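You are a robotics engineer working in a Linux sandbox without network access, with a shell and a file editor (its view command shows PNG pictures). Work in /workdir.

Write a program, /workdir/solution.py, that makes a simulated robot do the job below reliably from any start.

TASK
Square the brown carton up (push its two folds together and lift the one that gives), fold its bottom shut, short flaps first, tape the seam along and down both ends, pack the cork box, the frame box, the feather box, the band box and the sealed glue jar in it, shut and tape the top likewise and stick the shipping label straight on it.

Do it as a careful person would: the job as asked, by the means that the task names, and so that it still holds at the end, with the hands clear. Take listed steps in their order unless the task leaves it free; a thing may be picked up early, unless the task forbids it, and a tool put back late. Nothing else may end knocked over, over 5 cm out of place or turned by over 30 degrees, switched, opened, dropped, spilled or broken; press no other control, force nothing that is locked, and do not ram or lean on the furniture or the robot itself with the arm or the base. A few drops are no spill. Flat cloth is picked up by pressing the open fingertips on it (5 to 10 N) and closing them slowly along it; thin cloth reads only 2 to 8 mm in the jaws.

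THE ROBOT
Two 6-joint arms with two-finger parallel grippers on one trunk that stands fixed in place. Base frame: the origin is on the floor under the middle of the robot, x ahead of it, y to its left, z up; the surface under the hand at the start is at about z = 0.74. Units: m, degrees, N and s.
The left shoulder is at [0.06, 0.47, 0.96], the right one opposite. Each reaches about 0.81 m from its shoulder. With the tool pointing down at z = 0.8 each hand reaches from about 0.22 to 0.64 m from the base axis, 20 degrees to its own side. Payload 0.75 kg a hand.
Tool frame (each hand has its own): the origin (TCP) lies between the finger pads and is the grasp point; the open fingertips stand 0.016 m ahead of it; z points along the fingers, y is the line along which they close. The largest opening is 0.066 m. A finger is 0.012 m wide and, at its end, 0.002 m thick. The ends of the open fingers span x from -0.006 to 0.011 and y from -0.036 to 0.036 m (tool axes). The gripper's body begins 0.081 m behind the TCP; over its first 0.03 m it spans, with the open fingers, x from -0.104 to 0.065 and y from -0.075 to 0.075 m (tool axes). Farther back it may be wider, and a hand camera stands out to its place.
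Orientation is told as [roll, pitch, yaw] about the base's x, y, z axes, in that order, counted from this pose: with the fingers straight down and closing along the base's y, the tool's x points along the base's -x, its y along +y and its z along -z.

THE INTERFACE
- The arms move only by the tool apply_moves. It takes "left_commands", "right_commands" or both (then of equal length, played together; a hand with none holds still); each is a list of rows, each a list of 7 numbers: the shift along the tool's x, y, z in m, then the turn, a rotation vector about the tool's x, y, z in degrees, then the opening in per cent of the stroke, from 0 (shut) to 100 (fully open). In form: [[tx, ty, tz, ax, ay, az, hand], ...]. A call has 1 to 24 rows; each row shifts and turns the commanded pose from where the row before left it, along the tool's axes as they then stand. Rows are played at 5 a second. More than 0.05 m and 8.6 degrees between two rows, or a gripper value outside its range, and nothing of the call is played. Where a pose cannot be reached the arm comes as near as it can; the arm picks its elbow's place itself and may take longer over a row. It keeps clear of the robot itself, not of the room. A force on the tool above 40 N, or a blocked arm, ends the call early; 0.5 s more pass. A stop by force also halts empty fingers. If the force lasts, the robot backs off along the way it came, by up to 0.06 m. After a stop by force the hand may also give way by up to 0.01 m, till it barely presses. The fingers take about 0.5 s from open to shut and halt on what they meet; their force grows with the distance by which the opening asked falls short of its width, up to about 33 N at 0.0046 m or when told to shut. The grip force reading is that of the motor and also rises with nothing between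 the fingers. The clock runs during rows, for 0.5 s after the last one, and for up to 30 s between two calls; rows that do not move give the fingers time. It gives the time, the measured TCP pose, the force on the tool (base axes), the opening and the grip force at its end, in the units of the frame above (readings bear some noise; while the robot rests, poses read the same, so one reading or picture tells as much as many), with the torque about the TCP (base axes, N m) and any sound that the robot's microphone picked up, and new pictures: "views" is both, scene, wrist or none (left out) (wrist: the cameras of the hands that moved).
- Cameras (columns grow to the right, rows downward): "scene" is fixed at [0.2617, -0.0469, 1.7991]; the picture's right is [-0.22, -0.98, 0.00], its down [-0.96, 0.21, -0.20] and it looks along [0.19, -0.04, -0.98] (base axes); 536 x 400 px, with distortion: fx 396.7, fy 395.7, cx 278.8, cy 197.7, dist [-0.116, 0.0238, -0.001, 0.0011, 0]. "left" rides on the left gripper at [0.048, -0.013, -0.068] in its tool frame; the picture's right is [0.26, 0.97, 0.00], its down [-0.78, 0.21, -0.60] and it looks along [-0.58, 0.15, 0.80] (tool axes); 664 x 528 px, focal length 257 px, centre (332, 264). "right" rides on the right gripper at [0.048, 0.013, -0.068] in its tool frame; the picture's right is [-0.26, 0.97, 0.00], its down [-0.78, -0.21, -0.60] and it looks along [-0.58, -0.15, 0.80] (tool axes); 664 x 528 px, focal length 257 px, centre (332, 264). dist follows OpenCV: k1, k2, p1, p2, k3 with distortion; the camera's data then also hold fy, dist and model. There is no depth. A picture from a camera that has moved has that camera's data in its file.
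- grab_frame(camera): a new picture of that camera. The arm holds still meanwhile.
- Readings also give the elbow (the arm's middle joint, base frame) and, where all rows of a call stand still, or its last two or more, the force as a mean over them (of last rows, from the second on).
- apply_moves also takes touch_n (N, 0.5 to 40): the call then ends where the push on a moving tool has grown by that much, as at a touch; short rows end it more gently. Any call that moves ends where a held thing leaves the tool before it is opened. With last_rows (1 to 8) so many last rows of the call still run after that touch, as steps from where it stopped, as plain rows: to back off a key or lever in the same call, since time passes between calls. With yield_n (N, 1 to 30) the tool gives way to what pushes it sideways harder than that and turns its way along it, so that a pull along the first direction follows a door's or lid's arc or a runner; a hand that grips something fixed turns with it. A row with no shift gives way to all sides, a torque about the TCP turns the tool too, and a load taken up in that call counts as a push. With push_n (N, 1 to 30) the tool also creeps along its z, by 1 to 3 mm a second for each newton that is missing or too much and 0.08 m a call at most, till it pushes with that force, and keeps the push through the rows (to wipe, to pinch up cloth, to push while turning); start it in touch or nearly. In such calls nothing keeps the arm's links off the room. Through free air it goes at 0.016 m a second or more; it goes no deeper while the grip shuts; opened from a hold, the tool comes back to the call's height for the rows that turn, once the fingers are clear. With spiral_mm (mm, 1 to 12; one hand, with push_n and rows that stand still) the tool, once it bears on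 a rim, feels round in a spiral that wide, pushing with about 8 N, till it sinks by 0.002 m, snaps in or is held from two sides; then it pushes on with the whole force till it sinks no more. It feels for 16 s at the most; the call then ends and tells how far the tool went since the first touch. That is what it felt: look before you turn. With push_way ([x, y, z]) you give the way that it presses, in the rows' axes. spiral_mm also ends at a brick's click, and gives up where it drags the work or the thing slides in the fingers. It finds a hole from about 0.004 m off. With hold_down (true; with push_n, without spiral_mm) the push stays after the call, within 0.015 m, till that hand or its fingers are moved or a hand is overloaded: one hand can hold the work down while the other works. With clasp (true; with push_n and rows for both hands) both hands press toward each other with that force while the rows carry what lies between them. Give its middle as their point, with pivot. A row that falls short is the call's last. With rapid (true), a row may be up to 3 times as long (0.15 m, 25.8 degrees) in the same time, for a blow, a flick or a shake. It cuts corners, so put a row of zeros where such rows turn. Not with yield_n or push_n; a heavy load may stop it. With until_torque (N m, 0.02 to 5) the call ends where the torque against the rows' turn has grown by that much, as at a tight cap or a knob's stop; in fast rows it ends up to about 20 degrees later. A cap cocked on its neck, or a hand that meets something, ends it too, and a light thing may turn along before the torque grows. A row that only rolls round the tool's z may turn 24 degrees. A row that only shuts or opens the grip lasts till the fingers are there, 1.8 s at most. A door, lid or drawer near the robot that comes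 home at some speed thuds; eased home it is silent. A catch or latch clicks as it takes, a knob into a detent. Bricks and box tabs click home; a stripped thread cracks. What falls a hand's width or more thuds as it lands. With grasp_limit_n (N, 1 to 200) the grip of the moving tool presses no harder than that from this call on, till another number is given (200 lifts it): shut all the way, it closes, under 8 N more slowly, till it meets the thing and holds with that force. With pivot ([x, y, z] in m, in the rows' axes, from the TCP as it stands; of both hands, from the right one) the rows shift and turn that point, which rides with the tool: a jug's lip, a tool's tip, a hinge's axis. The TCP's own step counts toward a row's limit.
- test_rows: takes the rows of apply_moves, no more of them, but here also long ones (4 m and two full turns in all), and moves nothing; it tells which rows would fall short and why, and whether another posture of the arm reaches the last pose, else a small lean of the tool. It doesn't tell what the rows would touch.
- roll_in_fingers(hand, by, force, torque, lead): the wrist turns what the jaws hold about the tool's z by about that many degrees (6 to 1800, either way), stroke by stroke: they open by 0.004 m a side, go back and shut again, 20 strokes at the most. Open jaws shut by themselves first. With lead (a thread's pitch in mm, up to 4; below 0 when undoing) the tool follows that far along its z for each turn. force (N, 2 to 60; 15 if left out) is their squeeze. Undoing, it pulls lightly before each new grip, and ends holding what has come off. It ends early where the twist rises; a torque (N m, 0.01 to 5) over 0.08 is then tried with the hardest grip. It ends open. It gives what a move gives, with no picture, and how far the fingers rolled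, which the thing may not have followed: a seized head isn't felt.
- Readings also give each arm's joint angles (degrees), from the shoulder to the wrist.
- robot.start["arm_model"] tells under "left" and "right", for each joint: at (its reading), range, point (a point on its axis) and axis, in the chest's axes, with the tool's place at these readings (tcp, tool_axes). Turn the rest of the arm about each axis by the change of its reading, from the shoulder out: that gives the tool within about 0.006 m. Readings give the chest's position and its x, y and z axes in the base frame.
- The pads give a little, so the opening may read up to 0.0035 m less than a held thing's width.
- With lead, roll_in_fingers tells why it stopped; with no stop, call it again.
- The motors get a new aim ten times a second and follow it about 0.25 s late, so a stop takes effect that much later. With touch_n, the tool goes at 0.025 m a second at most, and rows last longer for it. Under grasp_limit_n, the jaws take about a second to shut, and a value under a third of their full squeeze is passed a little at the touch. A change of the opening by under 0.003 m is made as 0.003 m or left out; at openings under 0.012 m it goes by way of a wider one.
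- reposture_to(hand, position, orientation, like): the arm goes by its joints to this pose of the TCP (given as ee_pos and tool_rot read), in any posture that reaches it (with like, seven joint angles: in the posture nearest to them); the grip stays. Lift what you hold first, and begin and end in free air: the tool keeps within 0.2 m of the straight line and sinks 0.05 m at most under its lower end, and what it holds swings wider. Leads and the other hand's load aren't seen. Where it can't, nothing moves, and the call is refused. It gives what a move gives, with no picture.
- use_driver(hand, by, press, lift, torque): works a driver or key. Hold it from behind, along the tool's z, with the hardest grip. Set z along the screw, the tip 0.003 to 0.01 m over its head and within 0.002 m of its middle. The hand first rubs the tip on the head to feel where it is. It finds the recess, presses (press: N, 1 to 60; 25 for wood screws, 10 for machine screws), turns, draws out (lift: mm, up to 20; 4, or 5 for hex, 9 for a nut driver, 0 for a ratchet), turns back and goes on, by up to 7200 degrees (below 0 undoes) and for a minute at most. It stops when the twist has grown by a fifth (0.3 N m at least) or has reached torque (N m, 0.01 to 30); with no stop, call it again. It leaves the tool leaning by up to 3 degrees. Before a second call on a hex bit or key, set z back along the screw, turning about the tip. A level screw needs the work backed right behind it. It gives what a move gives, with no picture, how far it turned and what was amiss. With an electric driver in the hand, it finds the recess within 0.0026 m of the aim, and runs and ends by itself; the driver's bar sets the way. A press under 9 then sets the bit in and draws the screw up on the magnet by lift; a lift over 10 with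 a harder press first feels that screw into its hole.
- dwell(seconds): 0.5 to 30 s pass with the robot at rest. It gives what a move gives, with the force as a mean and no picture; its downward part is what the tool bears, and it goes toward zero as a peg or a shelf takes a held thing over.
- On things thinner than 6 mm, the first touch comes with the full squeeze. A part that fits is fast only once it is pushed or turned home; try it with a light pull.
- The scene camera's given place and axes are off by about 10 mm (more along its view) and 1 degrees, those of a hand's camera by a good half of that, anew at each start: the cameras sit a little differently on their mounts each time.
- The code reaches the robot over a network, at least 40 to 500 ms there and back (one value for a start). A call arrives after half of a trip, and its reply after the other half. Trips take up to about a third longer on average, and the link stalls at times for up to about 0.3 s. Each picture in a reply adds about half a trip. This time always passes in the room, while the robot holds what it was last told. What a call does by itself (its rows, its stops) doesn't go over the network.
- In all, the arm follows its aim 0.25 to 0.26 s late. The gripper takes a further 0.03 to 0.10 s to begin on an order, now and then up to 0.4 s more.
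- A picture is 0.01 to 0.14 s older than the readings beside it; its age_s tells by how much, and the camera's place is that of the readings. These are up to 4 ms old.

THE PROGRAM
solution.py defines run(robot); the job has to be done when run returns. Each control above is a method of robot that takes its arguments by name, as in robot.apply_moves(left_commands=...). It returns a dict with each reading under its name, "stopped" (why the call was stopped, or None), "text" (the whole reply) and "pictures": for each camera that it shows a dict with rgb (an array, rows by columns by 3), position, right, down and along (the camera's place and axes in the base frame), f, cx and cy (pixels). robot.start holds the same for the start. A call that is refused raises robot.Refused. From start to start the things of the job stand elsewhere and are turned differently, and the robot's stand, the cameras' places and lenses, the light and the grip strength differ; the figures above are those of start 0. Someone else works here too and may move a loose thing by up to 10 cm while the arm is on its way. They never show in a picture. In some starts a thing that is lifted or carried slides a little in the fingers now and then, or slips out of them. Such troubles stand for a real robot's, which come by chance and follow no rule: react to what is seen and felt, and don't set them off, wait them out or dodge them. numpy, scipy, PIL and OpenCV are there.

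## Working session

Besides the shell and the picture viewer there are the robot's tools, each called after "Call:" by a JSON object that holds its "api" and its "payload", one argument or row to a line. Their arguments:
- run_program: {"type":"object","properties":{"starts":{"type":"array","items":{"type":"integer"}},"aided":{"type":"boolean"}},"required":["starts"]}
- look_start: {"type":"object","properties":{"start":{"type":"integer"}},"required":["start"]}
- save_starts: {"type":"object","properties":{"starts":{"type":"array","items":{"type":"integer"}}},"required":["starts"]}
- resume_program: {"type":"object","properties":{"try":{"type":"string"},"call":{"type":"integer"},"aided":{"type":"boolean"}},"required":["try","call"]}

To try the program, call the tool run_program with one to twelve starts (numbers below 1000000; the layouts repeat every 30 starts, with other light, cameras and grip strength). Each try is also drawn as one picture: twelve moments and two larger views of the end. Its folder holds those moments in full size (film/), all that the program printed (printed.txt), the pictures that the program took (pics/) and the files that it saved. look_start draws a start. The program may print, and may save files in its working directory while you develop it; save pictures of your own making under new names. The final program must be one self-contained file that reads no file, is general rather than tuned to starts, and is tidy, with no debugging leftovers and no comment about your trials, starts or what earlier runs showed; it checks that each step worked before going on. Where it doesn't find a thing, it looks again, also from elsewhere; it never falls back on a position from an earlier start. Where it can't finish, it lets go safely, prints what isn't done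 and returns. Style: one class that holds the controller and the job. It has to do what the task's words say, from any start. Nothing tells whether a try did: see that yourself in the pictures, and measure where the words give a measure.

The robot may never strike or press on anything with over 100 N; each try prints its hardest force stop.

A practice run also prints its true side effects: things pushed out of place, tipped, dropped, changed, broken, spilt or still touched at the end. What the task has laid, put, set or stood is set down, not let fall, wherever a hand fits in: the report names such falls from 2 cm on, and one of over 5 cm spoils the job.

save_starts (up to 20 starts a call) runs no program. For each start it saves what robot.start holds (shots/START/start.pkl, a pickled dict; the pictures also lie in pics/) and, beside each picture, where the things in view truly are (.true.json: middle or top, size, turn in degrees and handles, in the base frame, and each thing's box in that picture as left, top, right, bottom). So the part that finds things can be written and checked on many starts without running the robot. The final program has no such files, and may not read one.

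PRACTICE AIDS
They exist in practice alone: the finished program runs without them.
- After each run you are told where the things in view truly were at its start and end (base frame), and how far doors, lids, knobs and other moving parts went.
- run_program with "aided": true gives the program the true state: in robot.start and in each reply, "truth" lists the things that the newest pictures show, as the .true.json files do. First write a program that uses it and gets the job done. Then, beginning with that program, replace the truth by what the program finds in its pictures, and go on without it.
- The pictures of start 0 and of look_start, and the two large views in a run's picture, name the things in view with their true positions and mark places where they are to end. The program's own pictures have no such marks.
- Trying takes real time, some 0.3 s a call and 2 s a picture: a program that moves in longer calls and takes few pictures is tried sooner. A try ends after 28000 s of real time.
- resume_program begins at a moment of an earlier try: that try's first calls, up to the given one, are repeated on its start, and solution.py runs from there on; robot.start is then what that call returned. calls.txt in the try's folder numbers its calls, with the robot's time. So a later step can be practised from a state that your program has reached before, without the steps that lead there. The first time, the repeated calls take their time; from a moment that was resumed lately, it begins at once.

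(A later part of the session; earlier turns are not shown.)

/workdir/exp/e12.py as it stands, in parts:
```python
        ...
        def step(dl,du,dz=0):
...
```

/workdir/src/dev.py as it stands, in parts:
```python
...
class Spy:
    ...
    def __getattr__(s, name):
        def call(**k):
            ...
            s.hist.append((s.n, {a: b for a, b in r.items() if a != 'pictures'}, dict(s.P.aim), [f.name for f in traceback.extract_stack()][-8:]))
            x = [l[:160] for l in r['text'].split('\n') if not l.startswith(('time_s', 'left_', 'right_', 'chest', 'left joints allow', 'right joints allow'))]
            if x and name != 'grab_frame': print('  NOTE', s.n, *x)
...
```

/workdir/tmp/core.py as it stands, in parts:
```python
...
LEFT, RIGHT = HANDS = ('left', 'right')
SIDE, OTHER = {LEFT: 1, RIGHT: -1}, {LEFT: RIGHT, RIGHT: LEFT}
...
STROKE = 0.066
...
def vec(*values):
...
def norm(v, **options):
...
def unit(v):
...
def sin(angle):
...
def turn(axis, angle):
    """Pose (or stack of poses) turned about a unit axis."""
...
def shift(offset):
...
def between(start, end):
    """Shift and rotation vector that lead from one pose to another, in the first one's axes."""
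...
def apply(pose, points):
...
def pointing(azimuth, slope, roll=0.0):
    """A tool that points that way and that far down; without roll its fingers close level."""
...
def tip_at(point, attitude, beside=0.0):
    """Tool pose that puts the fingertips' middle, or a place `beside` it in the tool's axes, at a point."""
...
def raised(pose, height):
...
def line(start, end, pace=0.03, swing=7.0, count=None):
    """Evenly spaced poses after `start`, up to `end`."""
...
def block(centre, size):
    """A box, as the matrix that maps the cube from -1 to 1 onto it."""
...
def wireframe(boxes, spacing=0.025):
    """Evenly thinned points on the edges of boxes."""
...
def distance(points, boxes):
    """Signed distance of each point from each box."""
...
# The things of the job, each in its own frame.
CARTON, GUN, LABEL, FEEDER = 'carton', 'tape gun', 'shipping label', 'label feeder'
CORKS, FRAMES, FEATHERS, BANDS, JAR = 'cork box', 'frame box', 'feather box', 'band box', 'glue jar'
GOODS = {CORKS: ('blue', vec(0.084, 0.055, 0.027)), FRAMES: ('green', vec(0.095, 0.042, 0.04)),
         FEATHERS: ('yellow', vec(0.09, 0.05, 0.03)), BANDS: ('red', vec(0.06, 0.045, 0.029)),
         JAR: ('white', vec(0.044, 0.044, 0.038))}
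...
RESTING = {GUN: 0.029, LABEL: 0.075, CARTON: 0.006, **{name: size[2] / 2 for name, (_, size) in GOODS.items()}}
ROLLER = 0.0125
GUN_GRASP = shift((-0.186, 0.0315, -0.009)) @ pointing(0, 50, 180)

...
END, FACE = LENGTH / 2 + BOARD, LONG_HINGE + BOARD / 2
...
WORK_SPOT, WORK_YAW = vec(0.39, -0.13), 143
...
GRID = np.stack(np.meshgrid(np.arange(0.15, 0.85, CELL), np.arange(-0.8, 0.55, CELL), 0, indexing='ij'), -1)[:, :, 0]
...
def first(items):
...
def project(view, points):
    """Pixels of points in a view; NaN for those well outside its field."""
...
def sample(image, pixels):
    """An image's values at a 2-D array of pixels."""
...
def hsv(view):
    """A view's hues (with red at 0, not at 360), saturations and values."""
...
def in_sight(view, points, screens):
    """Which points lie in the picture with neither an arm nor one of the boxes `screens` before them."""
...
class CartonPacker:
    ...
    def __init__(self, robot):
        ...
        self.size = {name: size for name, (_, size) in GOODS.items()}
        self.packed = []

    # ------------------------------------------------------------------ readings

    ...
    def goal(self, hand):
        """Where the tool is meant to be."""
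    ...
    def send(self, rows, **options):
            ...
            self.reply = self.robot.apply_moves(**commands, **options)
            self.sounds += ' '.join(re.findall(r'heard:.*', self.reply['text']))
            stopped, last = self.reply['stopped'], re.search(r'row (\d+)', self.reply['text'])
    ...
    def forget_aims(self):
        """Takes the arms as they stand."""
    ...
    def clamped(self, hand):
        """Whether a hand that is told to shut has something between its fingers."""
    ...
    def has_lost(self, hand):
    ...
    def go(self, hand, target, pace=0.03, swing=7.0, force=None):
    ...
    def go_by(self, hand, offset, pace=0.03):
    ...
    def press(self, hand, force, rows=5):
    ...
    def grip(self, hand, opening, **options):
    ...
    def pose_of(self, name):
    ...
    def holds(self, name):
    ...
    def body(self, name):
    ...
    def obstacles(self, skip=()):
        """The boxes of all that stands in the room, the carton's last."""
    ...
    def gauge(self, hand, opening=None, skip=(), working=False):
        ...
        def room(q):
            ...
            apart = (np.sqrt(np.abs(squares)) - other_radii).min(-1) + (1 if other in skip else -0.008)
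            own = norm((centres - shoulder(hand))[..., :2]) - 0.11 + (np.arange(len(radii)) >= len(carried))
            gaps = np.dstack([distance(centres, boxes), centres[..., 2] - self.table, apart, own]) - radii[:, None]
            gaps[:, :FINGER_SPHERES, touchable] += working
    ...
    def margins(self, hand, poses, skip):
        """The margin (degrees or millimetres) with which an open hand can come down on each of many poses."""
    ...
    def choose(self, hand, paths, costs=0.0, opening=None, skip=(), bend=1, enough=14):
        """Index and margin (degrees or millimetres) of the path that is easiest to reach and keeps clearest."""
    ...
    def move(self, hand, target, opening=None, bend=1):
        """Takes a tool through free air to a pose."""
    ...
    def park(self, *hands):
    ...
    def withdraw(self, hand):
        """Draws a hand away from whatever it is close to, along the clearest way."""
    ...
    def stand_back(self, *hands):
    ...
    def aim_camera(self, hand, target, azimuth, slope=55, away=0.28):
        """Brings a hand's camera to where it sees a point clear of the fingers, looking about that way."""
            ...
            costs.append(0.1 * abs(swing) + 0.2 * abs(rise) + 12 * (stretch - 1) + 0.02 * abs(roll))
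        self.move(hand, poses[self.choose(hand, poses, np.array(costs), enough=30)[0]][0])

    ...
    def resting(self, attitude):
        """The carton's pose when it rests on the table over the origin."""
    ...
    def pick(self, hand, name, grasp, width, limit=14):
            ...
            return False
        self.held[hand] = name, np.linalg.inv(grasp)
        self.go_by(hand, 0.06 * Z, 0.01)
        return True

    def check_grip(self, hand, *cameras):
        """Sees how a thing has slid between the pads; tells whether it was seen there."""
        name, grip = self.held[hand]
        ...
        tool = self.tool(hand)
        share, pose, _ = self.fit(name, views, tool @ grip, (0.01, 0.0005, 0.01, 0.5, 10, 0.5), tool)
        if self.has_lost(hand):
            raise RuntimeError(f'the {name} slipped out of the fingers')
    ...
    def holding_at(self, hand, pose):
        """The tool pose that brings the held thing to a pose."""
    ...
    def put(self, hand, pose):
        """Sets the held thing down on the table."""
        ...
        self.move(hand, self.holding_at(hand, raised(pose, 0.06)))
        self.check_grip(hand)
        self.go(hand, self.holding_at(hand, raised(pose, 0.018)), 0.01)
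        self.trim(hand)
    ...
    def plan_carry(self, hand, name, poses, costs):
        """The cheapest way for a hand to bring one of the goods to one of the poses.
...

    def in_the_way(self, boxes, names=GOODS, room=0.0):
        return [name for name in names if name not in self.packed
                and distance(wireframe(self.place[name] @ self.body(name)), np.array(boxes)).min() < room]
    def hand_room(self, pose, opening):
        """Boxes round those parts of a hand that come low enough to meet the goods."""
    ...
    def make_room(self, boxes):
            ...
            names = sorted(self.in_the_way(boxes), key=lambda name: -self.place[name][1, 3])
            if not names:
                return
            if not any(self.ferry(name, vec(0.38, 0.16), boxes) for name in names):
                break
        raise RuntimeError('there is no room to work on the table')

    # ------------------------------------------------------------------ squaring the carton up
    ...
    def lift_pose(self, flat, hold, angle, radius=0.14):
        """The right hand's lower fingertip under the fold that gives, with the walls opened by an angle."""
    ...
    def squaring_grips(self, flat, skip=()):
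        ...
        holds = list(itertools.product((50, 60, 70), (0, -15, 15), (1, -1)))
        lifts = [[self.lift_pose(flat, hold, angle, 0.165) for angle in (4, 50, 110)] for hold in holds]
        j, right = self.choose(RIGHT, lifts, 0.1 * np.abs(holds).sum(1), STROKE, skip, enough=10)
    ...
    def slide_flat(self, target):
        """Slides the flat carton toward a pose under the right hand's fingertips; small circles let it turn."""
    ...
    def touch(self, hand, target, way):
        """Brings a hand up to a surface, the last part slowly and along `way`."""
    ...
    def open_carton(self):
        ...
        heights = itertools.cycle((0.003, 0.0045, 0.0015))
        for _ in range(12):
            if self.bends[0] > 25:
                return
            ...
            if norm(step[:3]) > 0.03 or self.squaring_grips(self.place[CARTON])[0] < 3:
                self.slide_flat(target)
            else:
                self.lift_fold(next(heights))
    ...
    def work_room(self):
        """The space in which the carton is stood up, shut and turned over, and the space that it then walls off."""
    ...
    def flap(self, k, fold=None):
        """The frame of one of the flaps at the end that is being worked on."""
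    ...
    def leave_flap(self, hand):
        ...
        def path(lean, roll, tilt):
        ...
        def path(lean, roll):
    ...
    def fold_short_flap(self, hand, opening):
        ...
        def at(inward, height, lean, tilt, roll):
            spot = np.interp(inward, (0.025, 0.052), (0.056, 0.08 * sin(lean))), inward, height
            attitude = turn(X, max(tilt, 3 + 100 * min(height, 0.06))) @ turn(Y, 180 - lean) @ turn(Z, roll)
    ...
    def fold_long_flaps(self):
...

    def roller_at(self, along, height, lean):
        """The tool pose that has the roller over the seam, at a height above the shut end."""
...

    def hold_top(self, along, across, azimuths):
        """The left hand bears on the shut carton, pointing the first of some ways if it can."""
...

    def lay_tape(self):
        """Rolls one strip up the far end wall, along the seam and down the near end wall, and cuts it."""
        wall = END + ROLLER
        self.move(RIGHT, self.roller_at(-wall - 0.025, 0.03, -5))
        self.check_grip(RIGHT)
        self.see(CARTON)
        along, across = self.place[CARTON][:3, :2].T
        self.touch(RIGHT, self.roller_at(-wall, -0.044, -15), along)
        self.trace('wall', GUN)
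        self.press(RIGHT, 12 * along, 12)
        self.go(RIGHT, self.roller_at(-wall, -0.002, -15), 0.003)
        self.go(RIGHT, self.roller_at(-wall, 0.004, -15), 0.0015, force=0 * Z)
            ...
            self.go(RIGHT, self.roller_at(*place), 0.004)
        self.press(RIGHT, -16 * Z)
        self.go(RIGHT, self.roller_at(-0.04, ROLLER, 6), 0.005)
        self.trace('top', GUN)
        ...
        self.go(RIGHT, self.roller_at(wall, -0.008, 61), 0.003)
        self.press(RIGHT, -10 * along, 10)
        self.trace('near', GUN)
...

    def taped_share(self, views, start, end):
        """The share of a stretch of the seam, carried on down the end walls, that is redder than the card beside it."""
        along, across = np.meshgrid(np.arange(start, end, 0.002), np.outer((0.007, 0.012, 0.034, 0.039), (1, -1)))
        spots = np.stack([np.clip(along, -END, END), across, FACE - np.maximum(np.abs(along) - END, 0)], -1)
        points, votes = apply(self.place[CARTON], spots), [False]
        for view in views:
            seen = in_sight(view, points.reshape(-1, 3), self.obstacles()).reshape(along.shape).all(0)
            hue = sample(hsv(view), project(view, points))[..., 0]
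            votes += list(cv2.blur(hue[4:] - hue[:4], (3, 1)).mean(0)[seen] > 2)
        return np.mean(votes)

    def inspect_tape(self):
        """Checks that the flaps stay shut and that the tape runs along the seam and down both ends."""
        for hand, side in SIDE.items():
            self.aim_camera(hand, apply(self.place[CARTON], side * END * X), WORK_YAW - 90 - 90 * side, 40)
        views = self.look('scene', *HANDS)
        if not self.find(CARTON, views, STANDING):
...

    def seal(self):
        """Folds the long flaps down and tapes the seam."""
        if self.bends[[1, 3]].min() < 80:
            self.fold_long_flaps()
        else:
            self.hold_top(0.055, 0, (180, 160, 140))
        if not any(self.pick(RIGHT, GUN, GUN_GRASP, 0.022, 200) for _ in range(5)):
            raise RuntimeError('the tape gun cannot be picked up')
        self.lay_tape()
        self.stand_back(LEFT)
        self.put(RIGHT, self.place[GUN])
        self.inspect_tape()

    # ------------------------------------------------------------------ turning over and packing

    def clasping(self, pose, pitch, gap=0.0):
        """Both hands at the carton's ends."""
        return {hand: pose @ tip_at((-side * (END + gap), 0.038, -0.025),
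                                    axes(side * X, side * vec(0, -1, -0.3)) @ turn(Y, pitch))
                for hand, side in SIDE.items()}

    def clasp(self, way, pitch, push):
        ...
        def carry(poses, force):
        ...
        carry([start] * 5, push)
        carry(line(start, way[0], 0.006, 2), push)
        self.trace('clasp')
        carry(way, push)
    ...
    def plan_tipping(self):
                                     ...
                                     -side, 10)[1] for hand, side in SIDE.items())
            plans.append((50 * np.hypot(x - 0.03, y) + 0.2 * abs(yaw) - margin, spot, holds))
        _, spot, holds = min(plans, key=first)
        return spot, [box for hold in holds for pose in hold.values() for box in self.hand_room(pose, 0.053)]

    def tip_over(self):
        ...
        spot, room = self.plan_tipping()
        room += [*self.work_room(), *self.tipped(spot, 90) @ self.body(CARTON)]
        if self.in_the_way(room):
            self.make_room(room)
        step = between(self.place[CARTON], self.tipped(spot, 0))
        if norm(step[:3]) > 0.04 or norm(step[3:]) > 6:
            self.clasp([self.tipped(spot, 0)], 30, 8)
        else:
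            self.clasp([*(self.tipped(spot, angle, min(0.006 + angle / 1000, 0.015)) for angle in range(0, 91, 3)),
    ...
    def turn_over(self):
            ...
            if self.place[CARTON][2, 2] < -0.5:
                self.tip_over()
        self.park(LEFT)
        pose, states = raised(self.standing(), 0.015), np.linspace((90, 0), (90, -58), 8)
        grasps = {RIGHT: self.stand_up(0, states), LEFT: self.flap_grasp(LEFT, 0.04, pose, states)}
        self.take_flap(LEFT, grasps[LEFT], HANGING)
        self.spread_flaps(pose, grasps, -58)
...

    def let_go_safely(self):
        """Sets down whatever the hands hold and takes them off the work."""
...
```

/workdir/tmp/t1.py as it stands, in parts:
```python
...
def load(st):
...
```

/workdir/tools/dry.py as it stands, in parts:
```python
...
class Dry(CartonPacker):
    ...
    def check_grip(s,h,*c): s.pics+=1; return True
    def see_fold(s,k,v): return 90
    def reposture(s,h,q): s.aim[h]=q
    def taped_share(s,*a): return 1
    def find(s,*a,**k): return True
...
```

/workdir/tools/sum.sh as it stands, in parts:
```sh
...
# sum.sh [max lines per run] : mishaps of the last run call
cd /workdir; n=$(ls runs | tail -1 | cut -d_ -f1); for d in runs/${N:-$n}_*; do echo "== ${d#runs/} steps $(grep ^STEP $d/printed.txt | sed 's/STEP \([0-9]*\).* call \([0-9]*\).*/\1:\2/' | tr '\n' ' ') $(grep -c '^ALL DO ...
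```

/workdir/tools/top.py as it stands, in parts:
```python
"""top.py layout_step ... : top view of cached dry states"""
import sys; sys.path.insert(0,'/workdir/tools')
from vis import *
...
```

```bash
cd /workdir; for s in 3 4 5 7 8; do echo == $s; awk '/^STEP 3/,/^STEP 4/' runs/088_start$s/printed.txt | grep -E " (short|pinch|fold [0-9]+|MISHAP) " | grep -v STEP | sed 's/ *$//;s/ at [^ ]* nz-*[0-9]*//' | cut -c1-140 | head -9; done
```

```text
== 3
  221 short err -18,23,-1/0.6 sq 68(89) bb-11 rb24 fb-14 l e-14,-2,-14 F-11,14,1 r e0,-3,-2 F11,-0,2
  222 MISHAP fold_short_flaps:1612 fold_short_flap:1573 play:608 send:627 err -23,24,-2/2.1 sq 76(89) rb48 bb-13 fb-14 l e0,0,0 F-6,12,-1 r 
  253 short err 0,1,-1/0.4 sq 77(77) rb38 bb-10 fb-14 l e-6,-0,-13 F-8,13,-1 r e-2,-1,-3 F3,-1,0
  260 pinch err 3,-2,-2/0.6 sq 84(77) rb156 bb-10 fb-14 l e-1,-0,-3 F2,-3,-4 r e1,-4,-0 F1,0,1
  264 fold 109 err 0,-1,-1/0.5 sq 87(87) bb-10 rb108 fb-14 l e2,0,-0 F-7,13,-5 r e-1,0,4 F-0,1,-5
  273 short err 7,-0,-1/1.4 sq 87(89) fb-13 lb20 rb105 bb-10 l e-6,-1,-4 F-7,8,-1 r e10,-8,1 F15,3,3
  280 pinch err 5,3,-1/0.9 sq 89(89) lb152 fb-14 rb93 l e-6,-2,-4 F2,-2,1 r e-1,2,2 F-6,-3,3
  284 fold 91 err 1,-0,0/0.1 sq 89(91) fb-14 lb90 bb-10 rb93 l e-2,0,-3 F-1,1,-4 r e-2,-0,-2 F2,1,-4
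== 4
  170 short err -18,17,-0/1.3 sq 75(92) bb-11 rb22 fb-14 l e-9,-3,-0 F-11,15,-2 r e2,-3,-1 F8,1,-1
  177 pinch err -3,2,-0/0.2 sq 88(92) rb150 bb-11 l e1,-3,3 F7,-12,-0 r e-0,-0,-1 F-1,1,0
  181 fold 91 err 1,-0,1/-0.1 sq 88(89) rb91 bb-11 fb-14 l e1,-0,1 F-8,15,-5 r e0,-2,-2 F-1,-0,-5
  191 short err 7,-1,-0/1.8 sq 87(88) fb-14 lb21 rb91 bb-11 l e-4,1,-2 F-9,8,2 r e8,-7,2 F16,4,4
  199 pinch err 5,3,0/0.8 sq 90(88) lb150 fb-14 rb91 l e-7,-0,-2 F-1,3,2 r e-1,4,1 F-9,-4,2
  203 fold 90 err 0,-0,1/0.2 sq 90(91) fb-14 lb89 rb91 bb-11 l e-1,2,-3 F-10,11,-6 r e-1,-0,-1 F-0,1,-5
== 5
  164 short err -19,16,-3/0.6 sq 75(89) bb-10 rb25 fb-13 l e-11,-4,-2 F-10,16,-2 r e1,-3,-3 F10,0,0
  170 pinch err -9,5,-5/0.2 sq 86(89) rb155 bb-10 l e1,-2,0 F8,-15,-1 r e-0,-1,-2 F-2,0,0
  174 fold 91 err -3,2,-4/-0.9 sq 88(88) bb-10 rb93 fb-13 l e0,-2,1 F-7,14,-4 r e-3,-3,-4 F1,-0,-4
  183 short err 2,3,-4/0.7 sq 87(89) fb-13 lb23 rb93 bb-10 l e-6,-1,-4 F0,-2,6 r e9,-8,0 F16,3,4
  188 pinch err 2,5,-4/0.3 sq 88(89) lb151 fb-13 rb93 l e-7,-2,-4 F0,-2,3 r e-1,3,1 F-8,-3,1
  192 fold 90 err -3,2,-3/0.4 sq 90(90) lb90 fb-13 bb-10 rb93 l e-3,-1,-2 F-2,2,0 r e-1,1,-4 F-0,1,-5
== 7
  162 short err -16,15,-5/0.5 sq 76(91) bb-11 rb22 fb-14 l e-12,-3,-1 F-10,15,-2 r e2,-4,-2 F-2,-4,0
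  169 pinch err -4,2,-5/0.0 sq 87(91) rb153 bb-11 l e-0,-3,3 F7,-14,-0 r e1,-0,-2 F1,1,-0
  173 fold 89 err -1,-0,-4/-0.0 sq 88(89) rb91 bb-11 fb-14 l e1,0,1 F-8,14,-5 r e1,-0,-3 F-0,1,-4
  182 short err 4,0,-5/1.4 sq 87(88) fb-14 lb22 rb91 bb-11 l e-5,-1,-4 F6,-10,6 r e9,-8,1 F15,2,3
  188 pinch err 6,3,-5/1.8 sq 90(88) lb154 fb-14 rb91 l e-8,-2,-3 F-5,8,0 r e-2,4,1 F-5,-1,1
  192 fold 92 err -1,-0,-4/-0.2 sq 91(91) fb-14 lb93 rb90 bb-11 l e-4,-0,-1 F-2,3,1 r e-0,3,-1 F-0,0,-4
== 8
  207 short err -11,14,-1/0.3 sq 77(87) bb-12 rb19 fb-12 l e-11,-2,1 F-10,14,0 r e-1,-1,-0 F-3,-4,-0
  213 pinch err -2,3,-1/0.6 sq 86(87) rb147 bb-12 l e-0,-3,4 F7,-12,1 r e-2,1,0 F-0,1,0
  217 fold 92 err -1,-0,-0/0.3 sq 87(88) rb91 bb-11 fb-12 l e1,-1,0 F-8,15,-5 r e-1,0,-1 F-0,1,-4
  226 short err 6,3,-1/0.7 sq 87(88) fb-11 lb22 rb86 bb-11 l e-4,-1,-2 F-1,0,3 r e9,-8,1 F14,2,4
  233 pinch err 9,5,-0/0.9 sq 88(88) lb148 fb-12 rb86 l e-7,-3,-2 F1,-1,-0 r e-1,3,4 F-5,-2,4
  237 fold 87 err -0,1,-1/0.1 sq 88(88) fb-12 lb88 rb86 bb-11 l e-3,-0,-1 F-3,4,-0 r e-1,0,-0 F-1,-1,-4
```

```bash
cd /workdir; python3 - <<'E' | cut -c1-330
import sys; sys.path.insert(0,'tools')
from vis import *
for s in (3,4,5,7,8):
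    L=Log(f'088_start{s}'); out=[]; k=0
    for n,r,a,st in L.H:
        if 'lay_tape' in st:
            k+=1; i=st.index('lay_tape'); h=' '.join(re.findall(r'heard:(.*)',r['text']))
            out.append(st[i+1][0]+'R'*h.count('rip')+'S'*h.count('snap'))
        elif k>20: break
    print(s,' '.join(out))
print([re.findall(r'heard:.*',r['text']) for n,r,a,st in L.H if 'heard' in r['text']][:4])
E
```

```text
3 m m c s t t t p g g g g g p g p g g g h h h h g p p g t g p g g g g g g g g g g g
4 m m c s t t t pR gRR g g g g pR gRR p g g gRRRR h h h h gR p p g t g pR gRR g gS g g
5 m m c s t t t p g g g g g pR gRR p g g gRRRR h h h h gR p p g t g pR g g g g g g gR g g gR g
7 m m c s t t t pR gRR g g g g pR gRR p g g gRRRR h h h h gR p p g t g pR gRR g gS g g
8 m m c s t t t pR gRR g g g g pR gRR p g g gRRRR h h h h gR p p g t g pR g gR gS g g
[['heard: rip'], ['heard: rip, rip'], ['heard: rip'], ['heard: rip, rip']]
```

```bash
cd /workdir; python3 - <<'E'
import sys; sys.path.insert(0,'tools')
from ed import *
# A
sub("""                self.slide_flat(target)
""","""                self.slide_flat(line(self.place[CARTON], target, 1, 30)[0])
""")
sub("""        for _ in range(12):
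            if self.bends[0] > 25:""","""        for _ in range(15):
            if self.bends[0] > 25:""")
# B
rep('ferry','''
    def free_places(self, name, spot, keep_out=(), within=1.0):
        """The poses in which one of the goods could stand on the table, and what each costs."""
        cells = GRID[::4, ::4].reshape(-1, 3)
        cells = cells[(norm(cells[:, :2] - spot) < within) & (cells[:, 0] < 0.62)]
        rest = (self.table + self.size[name][2] / 2) * Z
        boxes = np.array([*self.obstacles([name]), *keep_out, self.place[LABEL] @ block(0.01 * X, (0.19, 0.15, 0.2))])
        poses, costs = [], []
        for yaw in range(0, 360, 30):
            points = cells[:, None] + rest + wireframe(turn(Z, yaw) @ self.body(name))
            room = distance(points, boxes).min((1, 2))
            inside = (points[..., 0].min(1) > self.edges[0]) & (points[..., 1].max(1) < self.edges[1])
            for cell, spare in zip(cells[inside & (room > 0.008)], room[inside & (room > 0.008)]):
                poses.append(shift(cell + rest) @ turn(Z, yaw))
                costs.append(40 * norm(cell[:2] - spot) + 150 * max(cell[0] - 0.54, 0) - 250 * min(spare, 0.03))
        return np.reshape(poses, (-1, 4, 4)), np.array(costs)

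    def ferry(self, name, spot, keep_out, onward=None):
        """Moves one of the goods to the free place nearest to a spot; tells whether there was a way.

        With `onward` grasps, it has to be a place from which the right hand can take it with one of them.
        """
        for _ in range(4):
            poses, costs = self.free_places(name, spot, keep_out, 1 if onward is None else 0.16)
            if onward is not None:
                suited = self.margins(RIGHT, poses[:, None] @ onward[::len(onward) // 2], [name, LEFT]).max(1) > 9
                poses, costs = poses[suited], costs[suited]
            plans = {hand: self.plan_carry(hand, name, poses, costs) for hand in HANDS}
            hand = min(plans, key=lambda hand: plans[hand][0])
            _, taking, grasp, width, pose = plans[hand]
            if grasp is None:
                return False
            self.park(OTHER[hand])
            if self.pick(hand, name, taking, width):
                self.held[hand] = name, np.linalg.inv(grasp)
                self.put(hand, pose)
                return True
        raise RuntimeError(f'the {name} cannot be picked up')

    def put_aside(self, hand):
        """Sets one of the goods down on the nearest free place."""
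        name = self.held[hand][0]
        poses, costs = self.free_places(name, self.place[name][:2, 3])
        paths = np.stack([self.holding_at(hand, raised(poses, height)) for height in (0, 0.03, 0.06)], 1)
        self.put(hand, poses[self.choose(hand, paths, costs, STROKE, enough=12)[0]])
''')
# C
sub("""        carry(line(start, way[0], 0.006, 2), push)
""","""        carry(line(raised(start, 0.006), way[0], 0.006, 2), push)
""")
sub("""        step = between(self.place[CARTON], self.tipped(spot, 0))
        if norm(step[:3]) > 0.04 or norm(step[3:]) > 6:
            self.clasp([self.tipped(spot, 0)], 30, 8)
""","""        if norm(between(self.place[CARTON], self.tipped(spot, 0))[3:]) > 6:
            self.clasp([self.tipped(spot, 0, lift) for lift in (0.006, 0.003, 0)], 30, 16)
""")
sub("""                self.tip_over()
        self.park(LEFT)
""","""                self.tip_over()
        if self.place[CARTON][2, 2] < -0.5:
            raise RuntimeError('the carton does not tip over')
        self.park(LEFT)
""")
# D
sub("""        self.held[hand] = name, np.linalg.inv(grasp)
        self.go_by(hand, 0.06 * Z, 0.01)
""","""        self.held[hand] = name, np.linalg.inv(grasp)
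        if name == GUN:
            # Held level, its weight would twist it in the fingers: it is raised on its nose first.
            self.play({hand: self.place[GUN] @ shift(NOSE) @ turn(Y, np.arange(3, 40, 3)) @ shift(-NOSE) @ grasp})
        self.go_by(hand, 0.06 * Z, 0.01)
""")
sub("ROLLER = 0.0125\n","ROLLER, NOSE = 0.0125, vec(0.015, 0, -0.029)\n")
sub("""        share, pose, _ = self.fit(name, views, tool @ grip, (0.01, 0.0005, 0.01, 0.5, 10, 0.5), tool)
""","""        slide, droops = (0.004, (0, -6, -12, 6)) if name == GUN else (0.01, (0,))
        share, pose, _ = max((self.fit(name, views, tool @ turn(Y, droop) @ grip, (slide, 0.0005, slide, 0.5, 10, 0.5),
                                       tool) for droop in droops), key=first)
""")
sub("""        self.check_grip(hand)
        self.go(hand, self.holding_at(hand, raised(pose, 0.018)), 0.01)""","""        self.check_grip(hand, 'scene', hand)
        self.go(hand, self.holding_at(hand, raised(pose, 0.018)), 0.01)""")
sub("        self.packed = []\n","        self.packed = []\n        self.gun_rest = None\n")
rep('hold_top','''
    def hold_top(self, along, across, azimuths, opening=0.0):
        """The left hand bears on the shut carton, pointing the first of some ways if it can."""
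        def pose(azimuth, slope):
            return self.place[CARTON] @ tip_at((along, across, FACE), pointing(azimuth, slope))

        target = pose(*self.best(LEFT, itertools.product(azimuths, (45, 55)), lambda *hold: [pose(*hold)],
                                 lambda azimuth, slope: 0.2 * (abs(azimuth - azimuths[0]) + slope), opening=opening))
        self.move(LEFT, raised(target, 0.025 + opening / 2), opening)
        self.go(LEFT, target, 0.005)
        self.press(LEFT, -20 * Z)

    def press_tape(self, force):
        """Presses the roller on, harder till the tape is heard to take; tells whether it was."""
        self.sounds = ''
        for gain in (1, 1.25, 1.5):
            if 'rip' not in self.sounds:
                self.press(RIGHT, gain * force, 10)
        return 'rip' in self.sounds
''')
sub("""        self.move(RIGHT, self.roller_at(-wall - 0.025, 0.03, -5))
        self.check_grip(RIGHT)
        self.see(CARTON)
        along, across = self.place[CARTON][:3, :2].T
        self.touch(RIGHT, self.roller_at(-wall, -0.044, -15), along)
        self.trace('wall', GUN)
        self.press(RIGHT, 12 * along, 12)
""","""        for lean in (-5, 10, -15):
            self.move(RIGHT, self.roller_at(-wall - 0.025, 0.03, lean))
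            self.check_grip(RIGHT, 'scene', RIGHT)
            self.see(CARTON)
            along, across = self.place[CARTON][:3, :2].T
            self.touch(RIGHT, self.roller_at(-wall, -0.044, -15), along)
            self.trace('wall', GUN)
            if self.press_tape(12 * along):
                break
            self.go(RIGHT, self.roller_at(-wall - 0.025, -0.044, -15), 0.005, force=0 * Z)
        else:
            raise RuntimeError('the tape does not take on the end wall')
""")
sub("        self.press(RIGHT, -16 * Z)\n        self.go(RIGHT, self.roller_at(-0.04","        self.press_tape(-16 * Z)\n        self.go(RIGHT, self.roller_at(-0.04")
sub("self.press(RIGHT, -10 * along, 10)","self.press_tape(-10 * along)")
rep('taped_share','''
    def taped_share(self, views, start, end):
        """The share of a stretch of the seam, carried on down the end walls, that is redder than the card beside it."""
        along, across = np.meshgrid(np.arange(start, end, 0.002), np.outer((0.007, 0.012, 0.034, 0.039), (1, -1)))
        spots = np.stack([np.clip(along, -END, END), across, FACE - np.maximum(np.abs(along) - END, 0)], -1)
        outward = self.place[CARTON][:3, :3] @ (Z if start * end < 0 else np.sign(end) * X)
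        points, votes = apply(self.place[CARTON], spots), [False]
        for view in views:
            seen = in_sight(view, points.reshape(-1, 3), self.obstacles([CARTON])).reshape(along.shape)
            seen &= unit(view['pose'][:3, 3] - points) @ outward > 0.35
            hue = sample(hsv(view), project(view, points))[..., 0]
            votes += list(cv2.blur(hue[4:] - hue[:4], (3, 1)).mean(0)[seen.all(0)] > 2)
        return np.mean(votes)
''')
sub("""            self.aim_camera(hand, apply(self.place[CARTON], side * END * X), WORK_YAW - 90 - 90 * side, 40)
""","""            self.aim_camera(hand, apply(self.place[CARTON], (side * END, 0, 0.03)), WORK_YAW - 90 - 90 * side, 40)
""")
sub("self.move(hand, poses[self.choose(hand, poses, np.array(costs), enough=30)[0]][0])","self.move(hand, poses[self.choose(hand, poses, np.array(costs), enough=30)[0]][0], STROKE)")
rep('seal','''
    def seal(self):
        """Folds the long flaps down and tapes the seam."""
        if self.bends[[1, 3]].min() < 40:
            self.fold_long_flaps()
        else:
            self.bends[1:5] = 90
            self.hold_top(0.055, 0, (180, 165, 150), STROKE)
        if not any(self.pick(RIGHT, GUN, GUN_GRASP, 0.022, 200) for _ in range(5)):
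            raise RuntimeError('the tape gun cannot be picked up')
        if self.gun_rest is None:
            self.gun_rest = self.place[GUN]
        self.lay_tape()
        self.stand_back(LEFT)
        self.put_gun_back()
        self.inspect_tape()

    def put_gun_back(self):
        self.put(RIGHT, self.place[GUN] if self.gun_rest is None else self.gun_rest)
        self.gun_rest = None
''')
# F
sub("np.interp(inward, (0.025, 0.052), (0.056, 0.08 * sin(lean)))","np.interp(inward, (0.027, 0.052), (0.065, 0.08 * sin(lean)))")
# G
rep('let_go_safely','''
    def release_carton(self, hand):
        """Lowers the carton to the table, unless the other hand still has it, and lets go of its flap."""
        pose = self.pose_of(CARTON)
        if not self.clamped(OTHER[hand]):
            self.go_by(hand, self.resting(pose)[:3, 3] - pose[:3, 3], 0.005)
            self.place[CARTON] = self.resting(pose)
        self.leave_flap(hand)

    def clear_hand(self, hand):
        """Sets down what a hand holds and takes it off the work."""
        if self.has_lost(hand):
            del self.held[hand]
            self.grip(hand, 0.03, grasp_limit_n=200)
        elif self.clamped(hand) and self.held.get(hand, (CARTON,))[0] == CARTON:
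            self.release_carton(hand)
        self.withdraw(hand)
        if hand in self.held and not self.holds(LABEL):
            self.reposture(hand, self.aim[hand])
            if self.holds(GUN):
                self.put_gun_back()
            else:
                self.put_aside(hand)
        self.park(hand)
        self.reposture(hand, self.aim[hand])

    def let_go_safely(self):
        """Clears both hands, an empty one first, however often that is interrupted."""
        waiting = sorted(HANDS, key=self.held.__contains__)
        for hand in waiting * 3:
            if hand in waiting:
                try:
                    self.forget_aims()
                    self.clear_hand(hand)
                    waiting.remove(hand)
                except (RuntimeError, self.robot.Refused) as trouble:
                    print(f'While clearing the {hand} hand: {trouble}.')
''')
sub("'left joints allow', 'right joints allow'))]","'left joints allow', 'right joints allow', 'stops so far', 'heard: rip'))]")
E
sed -i 's/grep -E "^Mishap|MISHAP|^ERR"/grep -E "^Mishap|MISHAP|^ERR|^While"/' tools/sum.sh; tools/build.sh; time python3 tools/dry.py 1 5 | cut -c1-250 | head -30
```

```text
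0 ERR RuntimeError('the tape does not take on the end wall') seal:1785 lay_tape:1716
1 ERR RuntimeError('the tape does not take on the end wall') seal:1785 lay_tape:1716
2 ERR RuntimeError('the tape does not take on the end wall') seal:1785 lay_tape:1716
3 ERR RuntimeError('the tape does not take on the end wall') seal:1785 lay_tape:1716
4 LEE pick:1125 r 1 [ -5.  61.  24.   0.  94. 162.] LEE pick:1126 r -99 [-5. nan nan nan nan nan] ERR RuntimeError('the right arm cannot reach') seal:1781 <genexpr>:1781 pick:16 pick:1126 go_by:657 go:654 play:28 play:598
5 ERR RuntimeError('the tape does not take on the end wall') seal:1785 lay_tape:1716
6 HIT lift_fold:1403 r -5 -1 ERR RuntimeError('the tape does not take on the end wall') seal:1785 lay_tape:1716
7 LEE pick:1125 r 1 [  2.  19. 132. 104.   6.  67.] LEE pick:1126 r 2 [  6.  20.  85.   0.  74. 173.] ERR RuntimeError('the tape does not take on the end wall') seal:1785 lay_tape:1716
8 ERR RuntimeError('the tape does not take on the end wall') seal:1785 lay_tape:1716
9 ERR RuntimeError('the tape does not take on the end wall') seal:1785 lay_tape:1716
10 ERR RuntimeError('the tape does not take on the end wall') seal:1785 lay_tape:1716
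11 LEE pick:1125 r -0 [  5.  18. 135. 125.   5.  48.] LEE pick:1126 r 1 [  7.  18.  89.   0.  72. 174.] LEE travel:817 r 1 [  9.  18.  87.   3.  74. 174.] ERR RuntimeError('the tape does not take on the end wall') seal:1785 lay_tape:1716
12 ERR RuntimeError('the tape does not take on the end wall') seal:1785 lay_tape:1716
13 ERR RuntimeError('the tape does not take on the end wall') seal:1785 lay_tape:1716
14 ERR RuntimeError('the tape does not take on the end wall') seal:1785 lay_tape:1716
15 LEE travel:817 l 3 [ 42.  66.  26.  13.  73. -42.] LEE pick:1115 l 3 [ 42.  67.  29.  14.  68. -44.] LEE pick:1116 l -0 [ 42.  70.  30.  14.  65. -45.] LEE pick:1117 l -0 [ 42.  70.  30.  14.  65. -45.] LEE pick:1126 l 1 [ 42.  69.  30.  14.  66. 
16 ERR RuntimeError('the tape does not take on the end wall') seal:1785 lay_tape:1716
17 ERR RuntimeError('the tape does not take on the end wall') seal:1785 lay_tape:1716
18 ERR RuntimeError('the tape does not take on the end wall') seal:1785 lay_tape:1716
19 ERR RuntimeError('the tape does not take on the end wall') seal:1785 lay_tape:1716
20 ERR RuntimeError('the tape does not take on the end wall') seal:1785 lay_tape:1716
21 ERR RuntimeError('the tape does not take on the end wall') seal:1785 lay_tape:1716
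22 HIT lift_fold:1403 r -5 -1 ERR RuntimeError('the tape does not take on the end wall') seal:1785 lay_tape:1716
23 ERR RuntimeError('the tape does not take on the end wall') seal:1785 lay_tape:1716
24 ERR RuntimeError('the tape does not take on the end wall') seal:1785 lay_tape:1716
25 ERR RuntimeError('the tape does not take on the end wall') seal:1785 lay_tape:1716
26 ERR RuntimeError('the tape does not take on the end wall') seal:1785 lay_tape:1716
27 HIT lift_fold:1403 r -5 -1 ERR RuntimeError('the tape does not take on the end wall') seal:1785 lay_tape:1716
28 ERR RuntimeError('the tape does not take on the end wall') seal:1785 lay_tape:1716
29 HIT lift_fold:1403 r -4 -1 ERR RuntimeError('the tape does not take on the end wall') seal:1785 lay_tape:1716
real	2m43.129s
user	4m27.132s
sys	0m44.514s
```

```bash
cd /workdir; python3 - <<'E'
import sys; sys.path.insert(0,'tools')
from ed import *
sub("""        if name == GUN:
            # Held level, its weight would twist it in the fingers: it is raised on its nose first.
            self.play({hand: self.place[GUN] @ shift(NOSE) @ turn(Y, np.arange(3, 40, 3)) @ shift(-NOSE) @ grasp})
        self.go_by(hand, 0.06 * Z, 0.01)
""","""        if name != GUN:
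            self.go_by(hand, 0.06 * Z, 0.01)
""")
sub("""        if not any(self.pick(RIGHT, GUN, GUN_GRASP, 0.022, 200) for _ in range(5)):
            raise RuntimeError('the tape gun cannot be picked up')
        if self.gun_rest is None:
            self.gun_rest = self.place[GUN]
""","""        self.take_gun()
""")
rep('put_gun_back','')
sub("""    def roller_at(self""",'''    def gun_twist(self, pose, grasp):
        """The least turn of the lying gun about its handle with which the right wrist can hold it."""
        def twisted(angle):
            return shift(grasp[:3, 3]) @ turn(Z, angle) @ shift(-grasp[:3, 3])

        return twisted(*self.best(RIGHT, zip(range(-12, 13, 3)),
                                  lambda angle: [raised(pose @ twisted(angle) @ grasp, up) for up in (0, 0.035, 0.07)],
                                  lambda angle: 0.6 * abs(angle), opening=STROKE, skip=[GUN], enough=8))

    def take_gun(self):
        """Takes the gun up with its nose on the table at first: held level, its weight twists it in the fingers."""
        def rise(swing, drag):
            poses = [lying @ shift(NOSE - drag * part * X) @ turn(Z, swing * part) @ turn(Y, 40 * part)
                     @ shift(-NOSE) @ GUN_GRASP for part in np.linspace(0, 1, 14)]
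            return poses + line(poses[-1], raised(poses[-1], 0.05), 0.01)

        for _ in range(5):
            if self.pick(RIGHT, GUN, self.gun_twist(self.place[GUN], GUN_GRASP) @ GUN_GRASP, 0.022, 200):
                break
        else:
            raise RuntimeError('the tape gun cannot be picked up')
        if self.gun_rest is None:
            self.gun_rest = self.place[GUN]
        self.held[RIGHT] = GUN, np.linalg.inv(GUN_GRASP)
        lying = self.goal(RIGHT) @ np.linalg.inv(GUN_GRASP)
        way = self.best(RIGHT, itertools.product((0, 12, -12, 24, -24), (0.04, 0.1)), lambda *way: rise(*way)[3:],
                        lambda swing, drag: 0.1 * abs(swing) + 30 * drag, skip=[TABLE])
        self.play({RIGHT: rise(*way)})

    def put_gun_back(self):
        self.put(RIGHT, self.gun_rest @ self.gun_twist(self.gun_rest, np.linalg.inv(self.held[RIGHT][1])))
        self.gun_rest = None

    def roller_at(self''')
sub("""centres[..., 2] - self.table, apart, own]) - radii[:, None]""","""above, apart, own]) - radii[:, None]""")
sub("""            own = norm((centres""","""            above = centres[..., 2] - self.table + (TABLE in skip)
            own = norm((centres""")
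sub("CARTON, GUN, LABEL, FEEDER = 'carton', 'tape gun', 'shipping label', 'label feeder'","TABLE, CARTON, GUN, LABEL, FEEDER = 'table', 'carton', 'tape gun', 'shipping label', 'label feeder'")
sub("lifts = [[self.lift_pose(flat, hold, angle, 0.165) for angle in (4, 50, 110)] for hold in holds]","""lifts = [[self.lift_pose(flat, hold, *stage) for stage in ((4, 0.165), (25, 0.18), (50, 0.165), (110, 0.165))]
                 for hold in holds]""")
s=open('tools/dry.py').read()
s=s.replace("    def see_fold(","    def press_tape(s,f): s.press(RIGHT,f); return True\n    def see_fold(")
open('tools/dry.py','w').write(s)
E
tools/build.sh; time python3 tools/dry.py 1 5 | cut -c1-200 | head -20
```

```text
0 ERR ValueError('setting an array element with a sequence. The requested array has an inhomogeneous shape after 1 dimensions. The detected shape was (10,) + inhomogeneous part.') seal:1814 take_gun:1
1 2 ERR ValueError('setting an array element with a sequence. The requested array has an inhomogeneous shape after 1 dimensions. The detected shape was (10,) + inhomogeneous part.') seal:1814 take_gun
3 ERR ValueError('setting an array element with a sequence. The requested array has an inhomogeneous shape after 1 dimensions. The detected shape was (10,) + inhomogeneous part.') seal:1814 take_gun:1
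4 5 ERR ValueError('setting an array element with a sequence. The requested array has an inhomogeneous shape after 1 dimensions. The detected shape was (10,) + inhomogeneous part.') seal:1814 take_gun
6 ERR ValueError('setting an array element with a sequence. The requested array has an inhomogeneous shape after 1 dimensions. The detected shape was (10,) + inhomogeneous part.') seal:1814 take_gun:1
7 8 ERR ValueError('setting an array element with a sequence. The requested array has an inhomogeneous shape after 1 dimensions. The detected shape was (10,) + inhomogeneous part.') seal:1814 take_gun
9 10 ERR ValueError('setting an array element with a sequence. The requested array has an inhomogeneous shape after 1 dimensions. The detected shape was (10,) + inhomogeneous part.') seal:1814 take_gu
11 ERR ValueError('setting an array element with a sequence. The requested array has an inhomogeneous shape after 1 dimensions. The detected shape was (10,) + inhomogeneous part.') seal:1814 take_gun:
12 ERR ValueError('setting an array element with a sequence. The requested array has an inhomogeneous shape after 1 dimensions. The detected shape was (10,) + inhomogeneous part.') seal:1814 take_gun:
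13 14 ERR ValueError('setting an array element with a sequence. The requested array has an inhomogeneous shape after 1 dimensions. The detected shape was (10,) + inhomogeneous part.') seal:1814 take_g
15 LEE travel:818 l 3 [ 42.  66.  26.  13.  73. -42.] LEE pick:1116 l 3 [ 42.  67.  29.  14.  68. -44.] LEE pick:1117 l -0 [ 42.  70.  30.  14.  65. -45.] LEE pick:1118 l -0 [ 42.  70.  30.  14.  65. 
16 17 ERR ValueError('setting an array element with a sequence. The requested array has an inhomogeneous shape after 1 dimensions. The detected shape was (10,) + inhomogeneous part.') seal:1814 take_g
18 ERR ValueError('setting an array element with a sequence. The requested array has an inhomogeneous shape after 1 dimensions. The detected shape was (10,) + inhomogeneous part.') seal:1814 take_gun:
19 ERR ValueError('setting an array element with a sequence. The requested array has an inhomogeneous shape after 1 dimensions. The detected shape was (10,) + inhomogeneous part.') seal:1814 take_gun:
20 ERR ValueError('setting an array element with a sequence. The requested array has an inhomogeneous shape after 1 dimensions. The detected shape was (10,) + inhomogeneous part.') seal:1814 take_gun:
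21 22 ERR ValueError('setting an array element with a sequence. The requested array has an inhomogeneous shape after 1 dimensions. The detected shape was (10,) + inhomogeneous part.') seal:1814 take_g
23 ERR ValueError('setting an array element with a sequence. The requested array has an inhomogeneous shape after 1 dimensions. The detected shape was (10,) + inhomogeneous part.') seal:1814 take_gun:
24 25 ERR ValueError('setting an array element with a sequence. The requested array has an inhomogeneous shape after 1 dimensions. The detected shape was (10,) + inhomogeneous part.') seal:1814 take_g
26 ERR ValueError('setting an array element with a sequence. The requested array has an inhomogeneous shape after 1 dimensions. The detected shape was (10,) + inhomogeneous part.') seal:1814 take_gun:
27 28 ERR ValueError('setting an array element with a sequence. The requested array has an inhomogeneous shape after 1 dimensions. The detected shape was (10,) + inhomogeneous part.') seal:1814 take_g
real	3m17.956s
user	5m40.463s
sys	0m46.141s
```

```bash
cd /workdir; python3 - <<'E'
import sys; sys.path.insert(0,'tools')
from ed import *
sub("raised(poses[-1], 0.05), 0.01)","raised(poses[-1], 0.05), count=5)")
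E
tools/build.sh; python3 tools/dry.py 4 5 | cut -c1-200 | head -8; echo; RETRY=1 tools/mk.sh
```

```text
0 1 2 3 4 5 6 7 8 ERR RuntimeError('there is no room to work on the table') turn_over:1889 tip_over:1873 make_room:1256
9 10 11 12 13 14 15 16 17 18 19 20 21 22 23 24 25 26 27 28 29 
```

```bash
cd /workdir; cat > tmp/t.py <<'E'
import sys; sys.argv=['']; sys.path.insert(0,'/workdir/tools')
from dry import *
from top import draw,sheet
P=Dry(8); a=draw(P); P.__dict__.update(pickle.load(open('/workdir/tmp/dry/8_5.pkl','rb')))
P.place[CARTON]=P.place[CARTON]@turn(Y,180); P.bends=np.repeat([90.,0,90],[1,4,4])
spot,room=P.plan_tipping(); room+=[*P.work_room(),*P.tipped(spot,90)@P.body(CARTON)]
print(P.in_the_way(room)); sheet([a,draw(P,room)],2)
E
python3 tmp/t.py
```

```text
['frame box']
```

View /workdir/tmp/a.png

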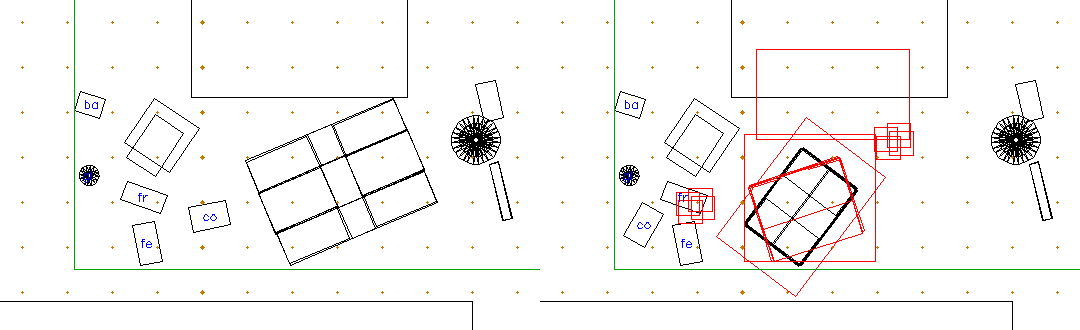

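```bash
cd /workdir; python3 - <<'E'
import sys; sys.path.insert(0,'tools')
from ed import *
sub("""            plans.append((50 * np.hypot(x - 0.03, y) + 0.2 * abs(yaw) - margin, spot, holds))
        _, spot, holds = min(plans, key=first)
        return spot, [box for hold in holds for pose in hold.values() for box in self.hand_room(pose, 0.053)]
""","""            room = [box for hold in holds for pose in hold.values() for box in self.hand_room(pose, 0.053)]
            room += [*self.work_room(), *self.tipped(spot, 90) @ self.body(CARTON)]
            cost = 50 * np.hypot(x - 0.03, y) + 0.2 * abs(yaw) + 3 * len(self.in_the_way(room))
            plans.append((cost - margin, spot, room))
        return min(plans, key=first)[1:]
""")
sub("""        room += [*self.work_room(), *self.tipped(spot, 90) @ self.body(CARTON)]
        if self.in_the_way(room):""","""        if self.in_the_way(room):""")
sub("""            if not names:
                return
            if not any(self.ferry(name, vec(0.38, 0.16), boxes) for name in names):
                break
        raise RuntimeError('there is no room to work on the table')""","""            if not any(self.ferry(name, vec(0.38, 0.16), boxes) for name in names):
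                break
        if self.in_the_way(boxes, -0.02):
            raise RuntimeError('there is no room to work on the table')""")
sub("""    def in_the_way(self, boxes, names=GOODS, room=0.0):
        return [name for name in names if""","""    def in_the_way(self, boxes, room=0.0):
        return [name for name in GOODS if""")
E
tools/build.sh; python3 tools/dry.py 5 5 8 1 4 15| cut -c1-200 | head -8; echo; RETRY=1 tools/mk.sh
```

```text
8 1 4 15 
```

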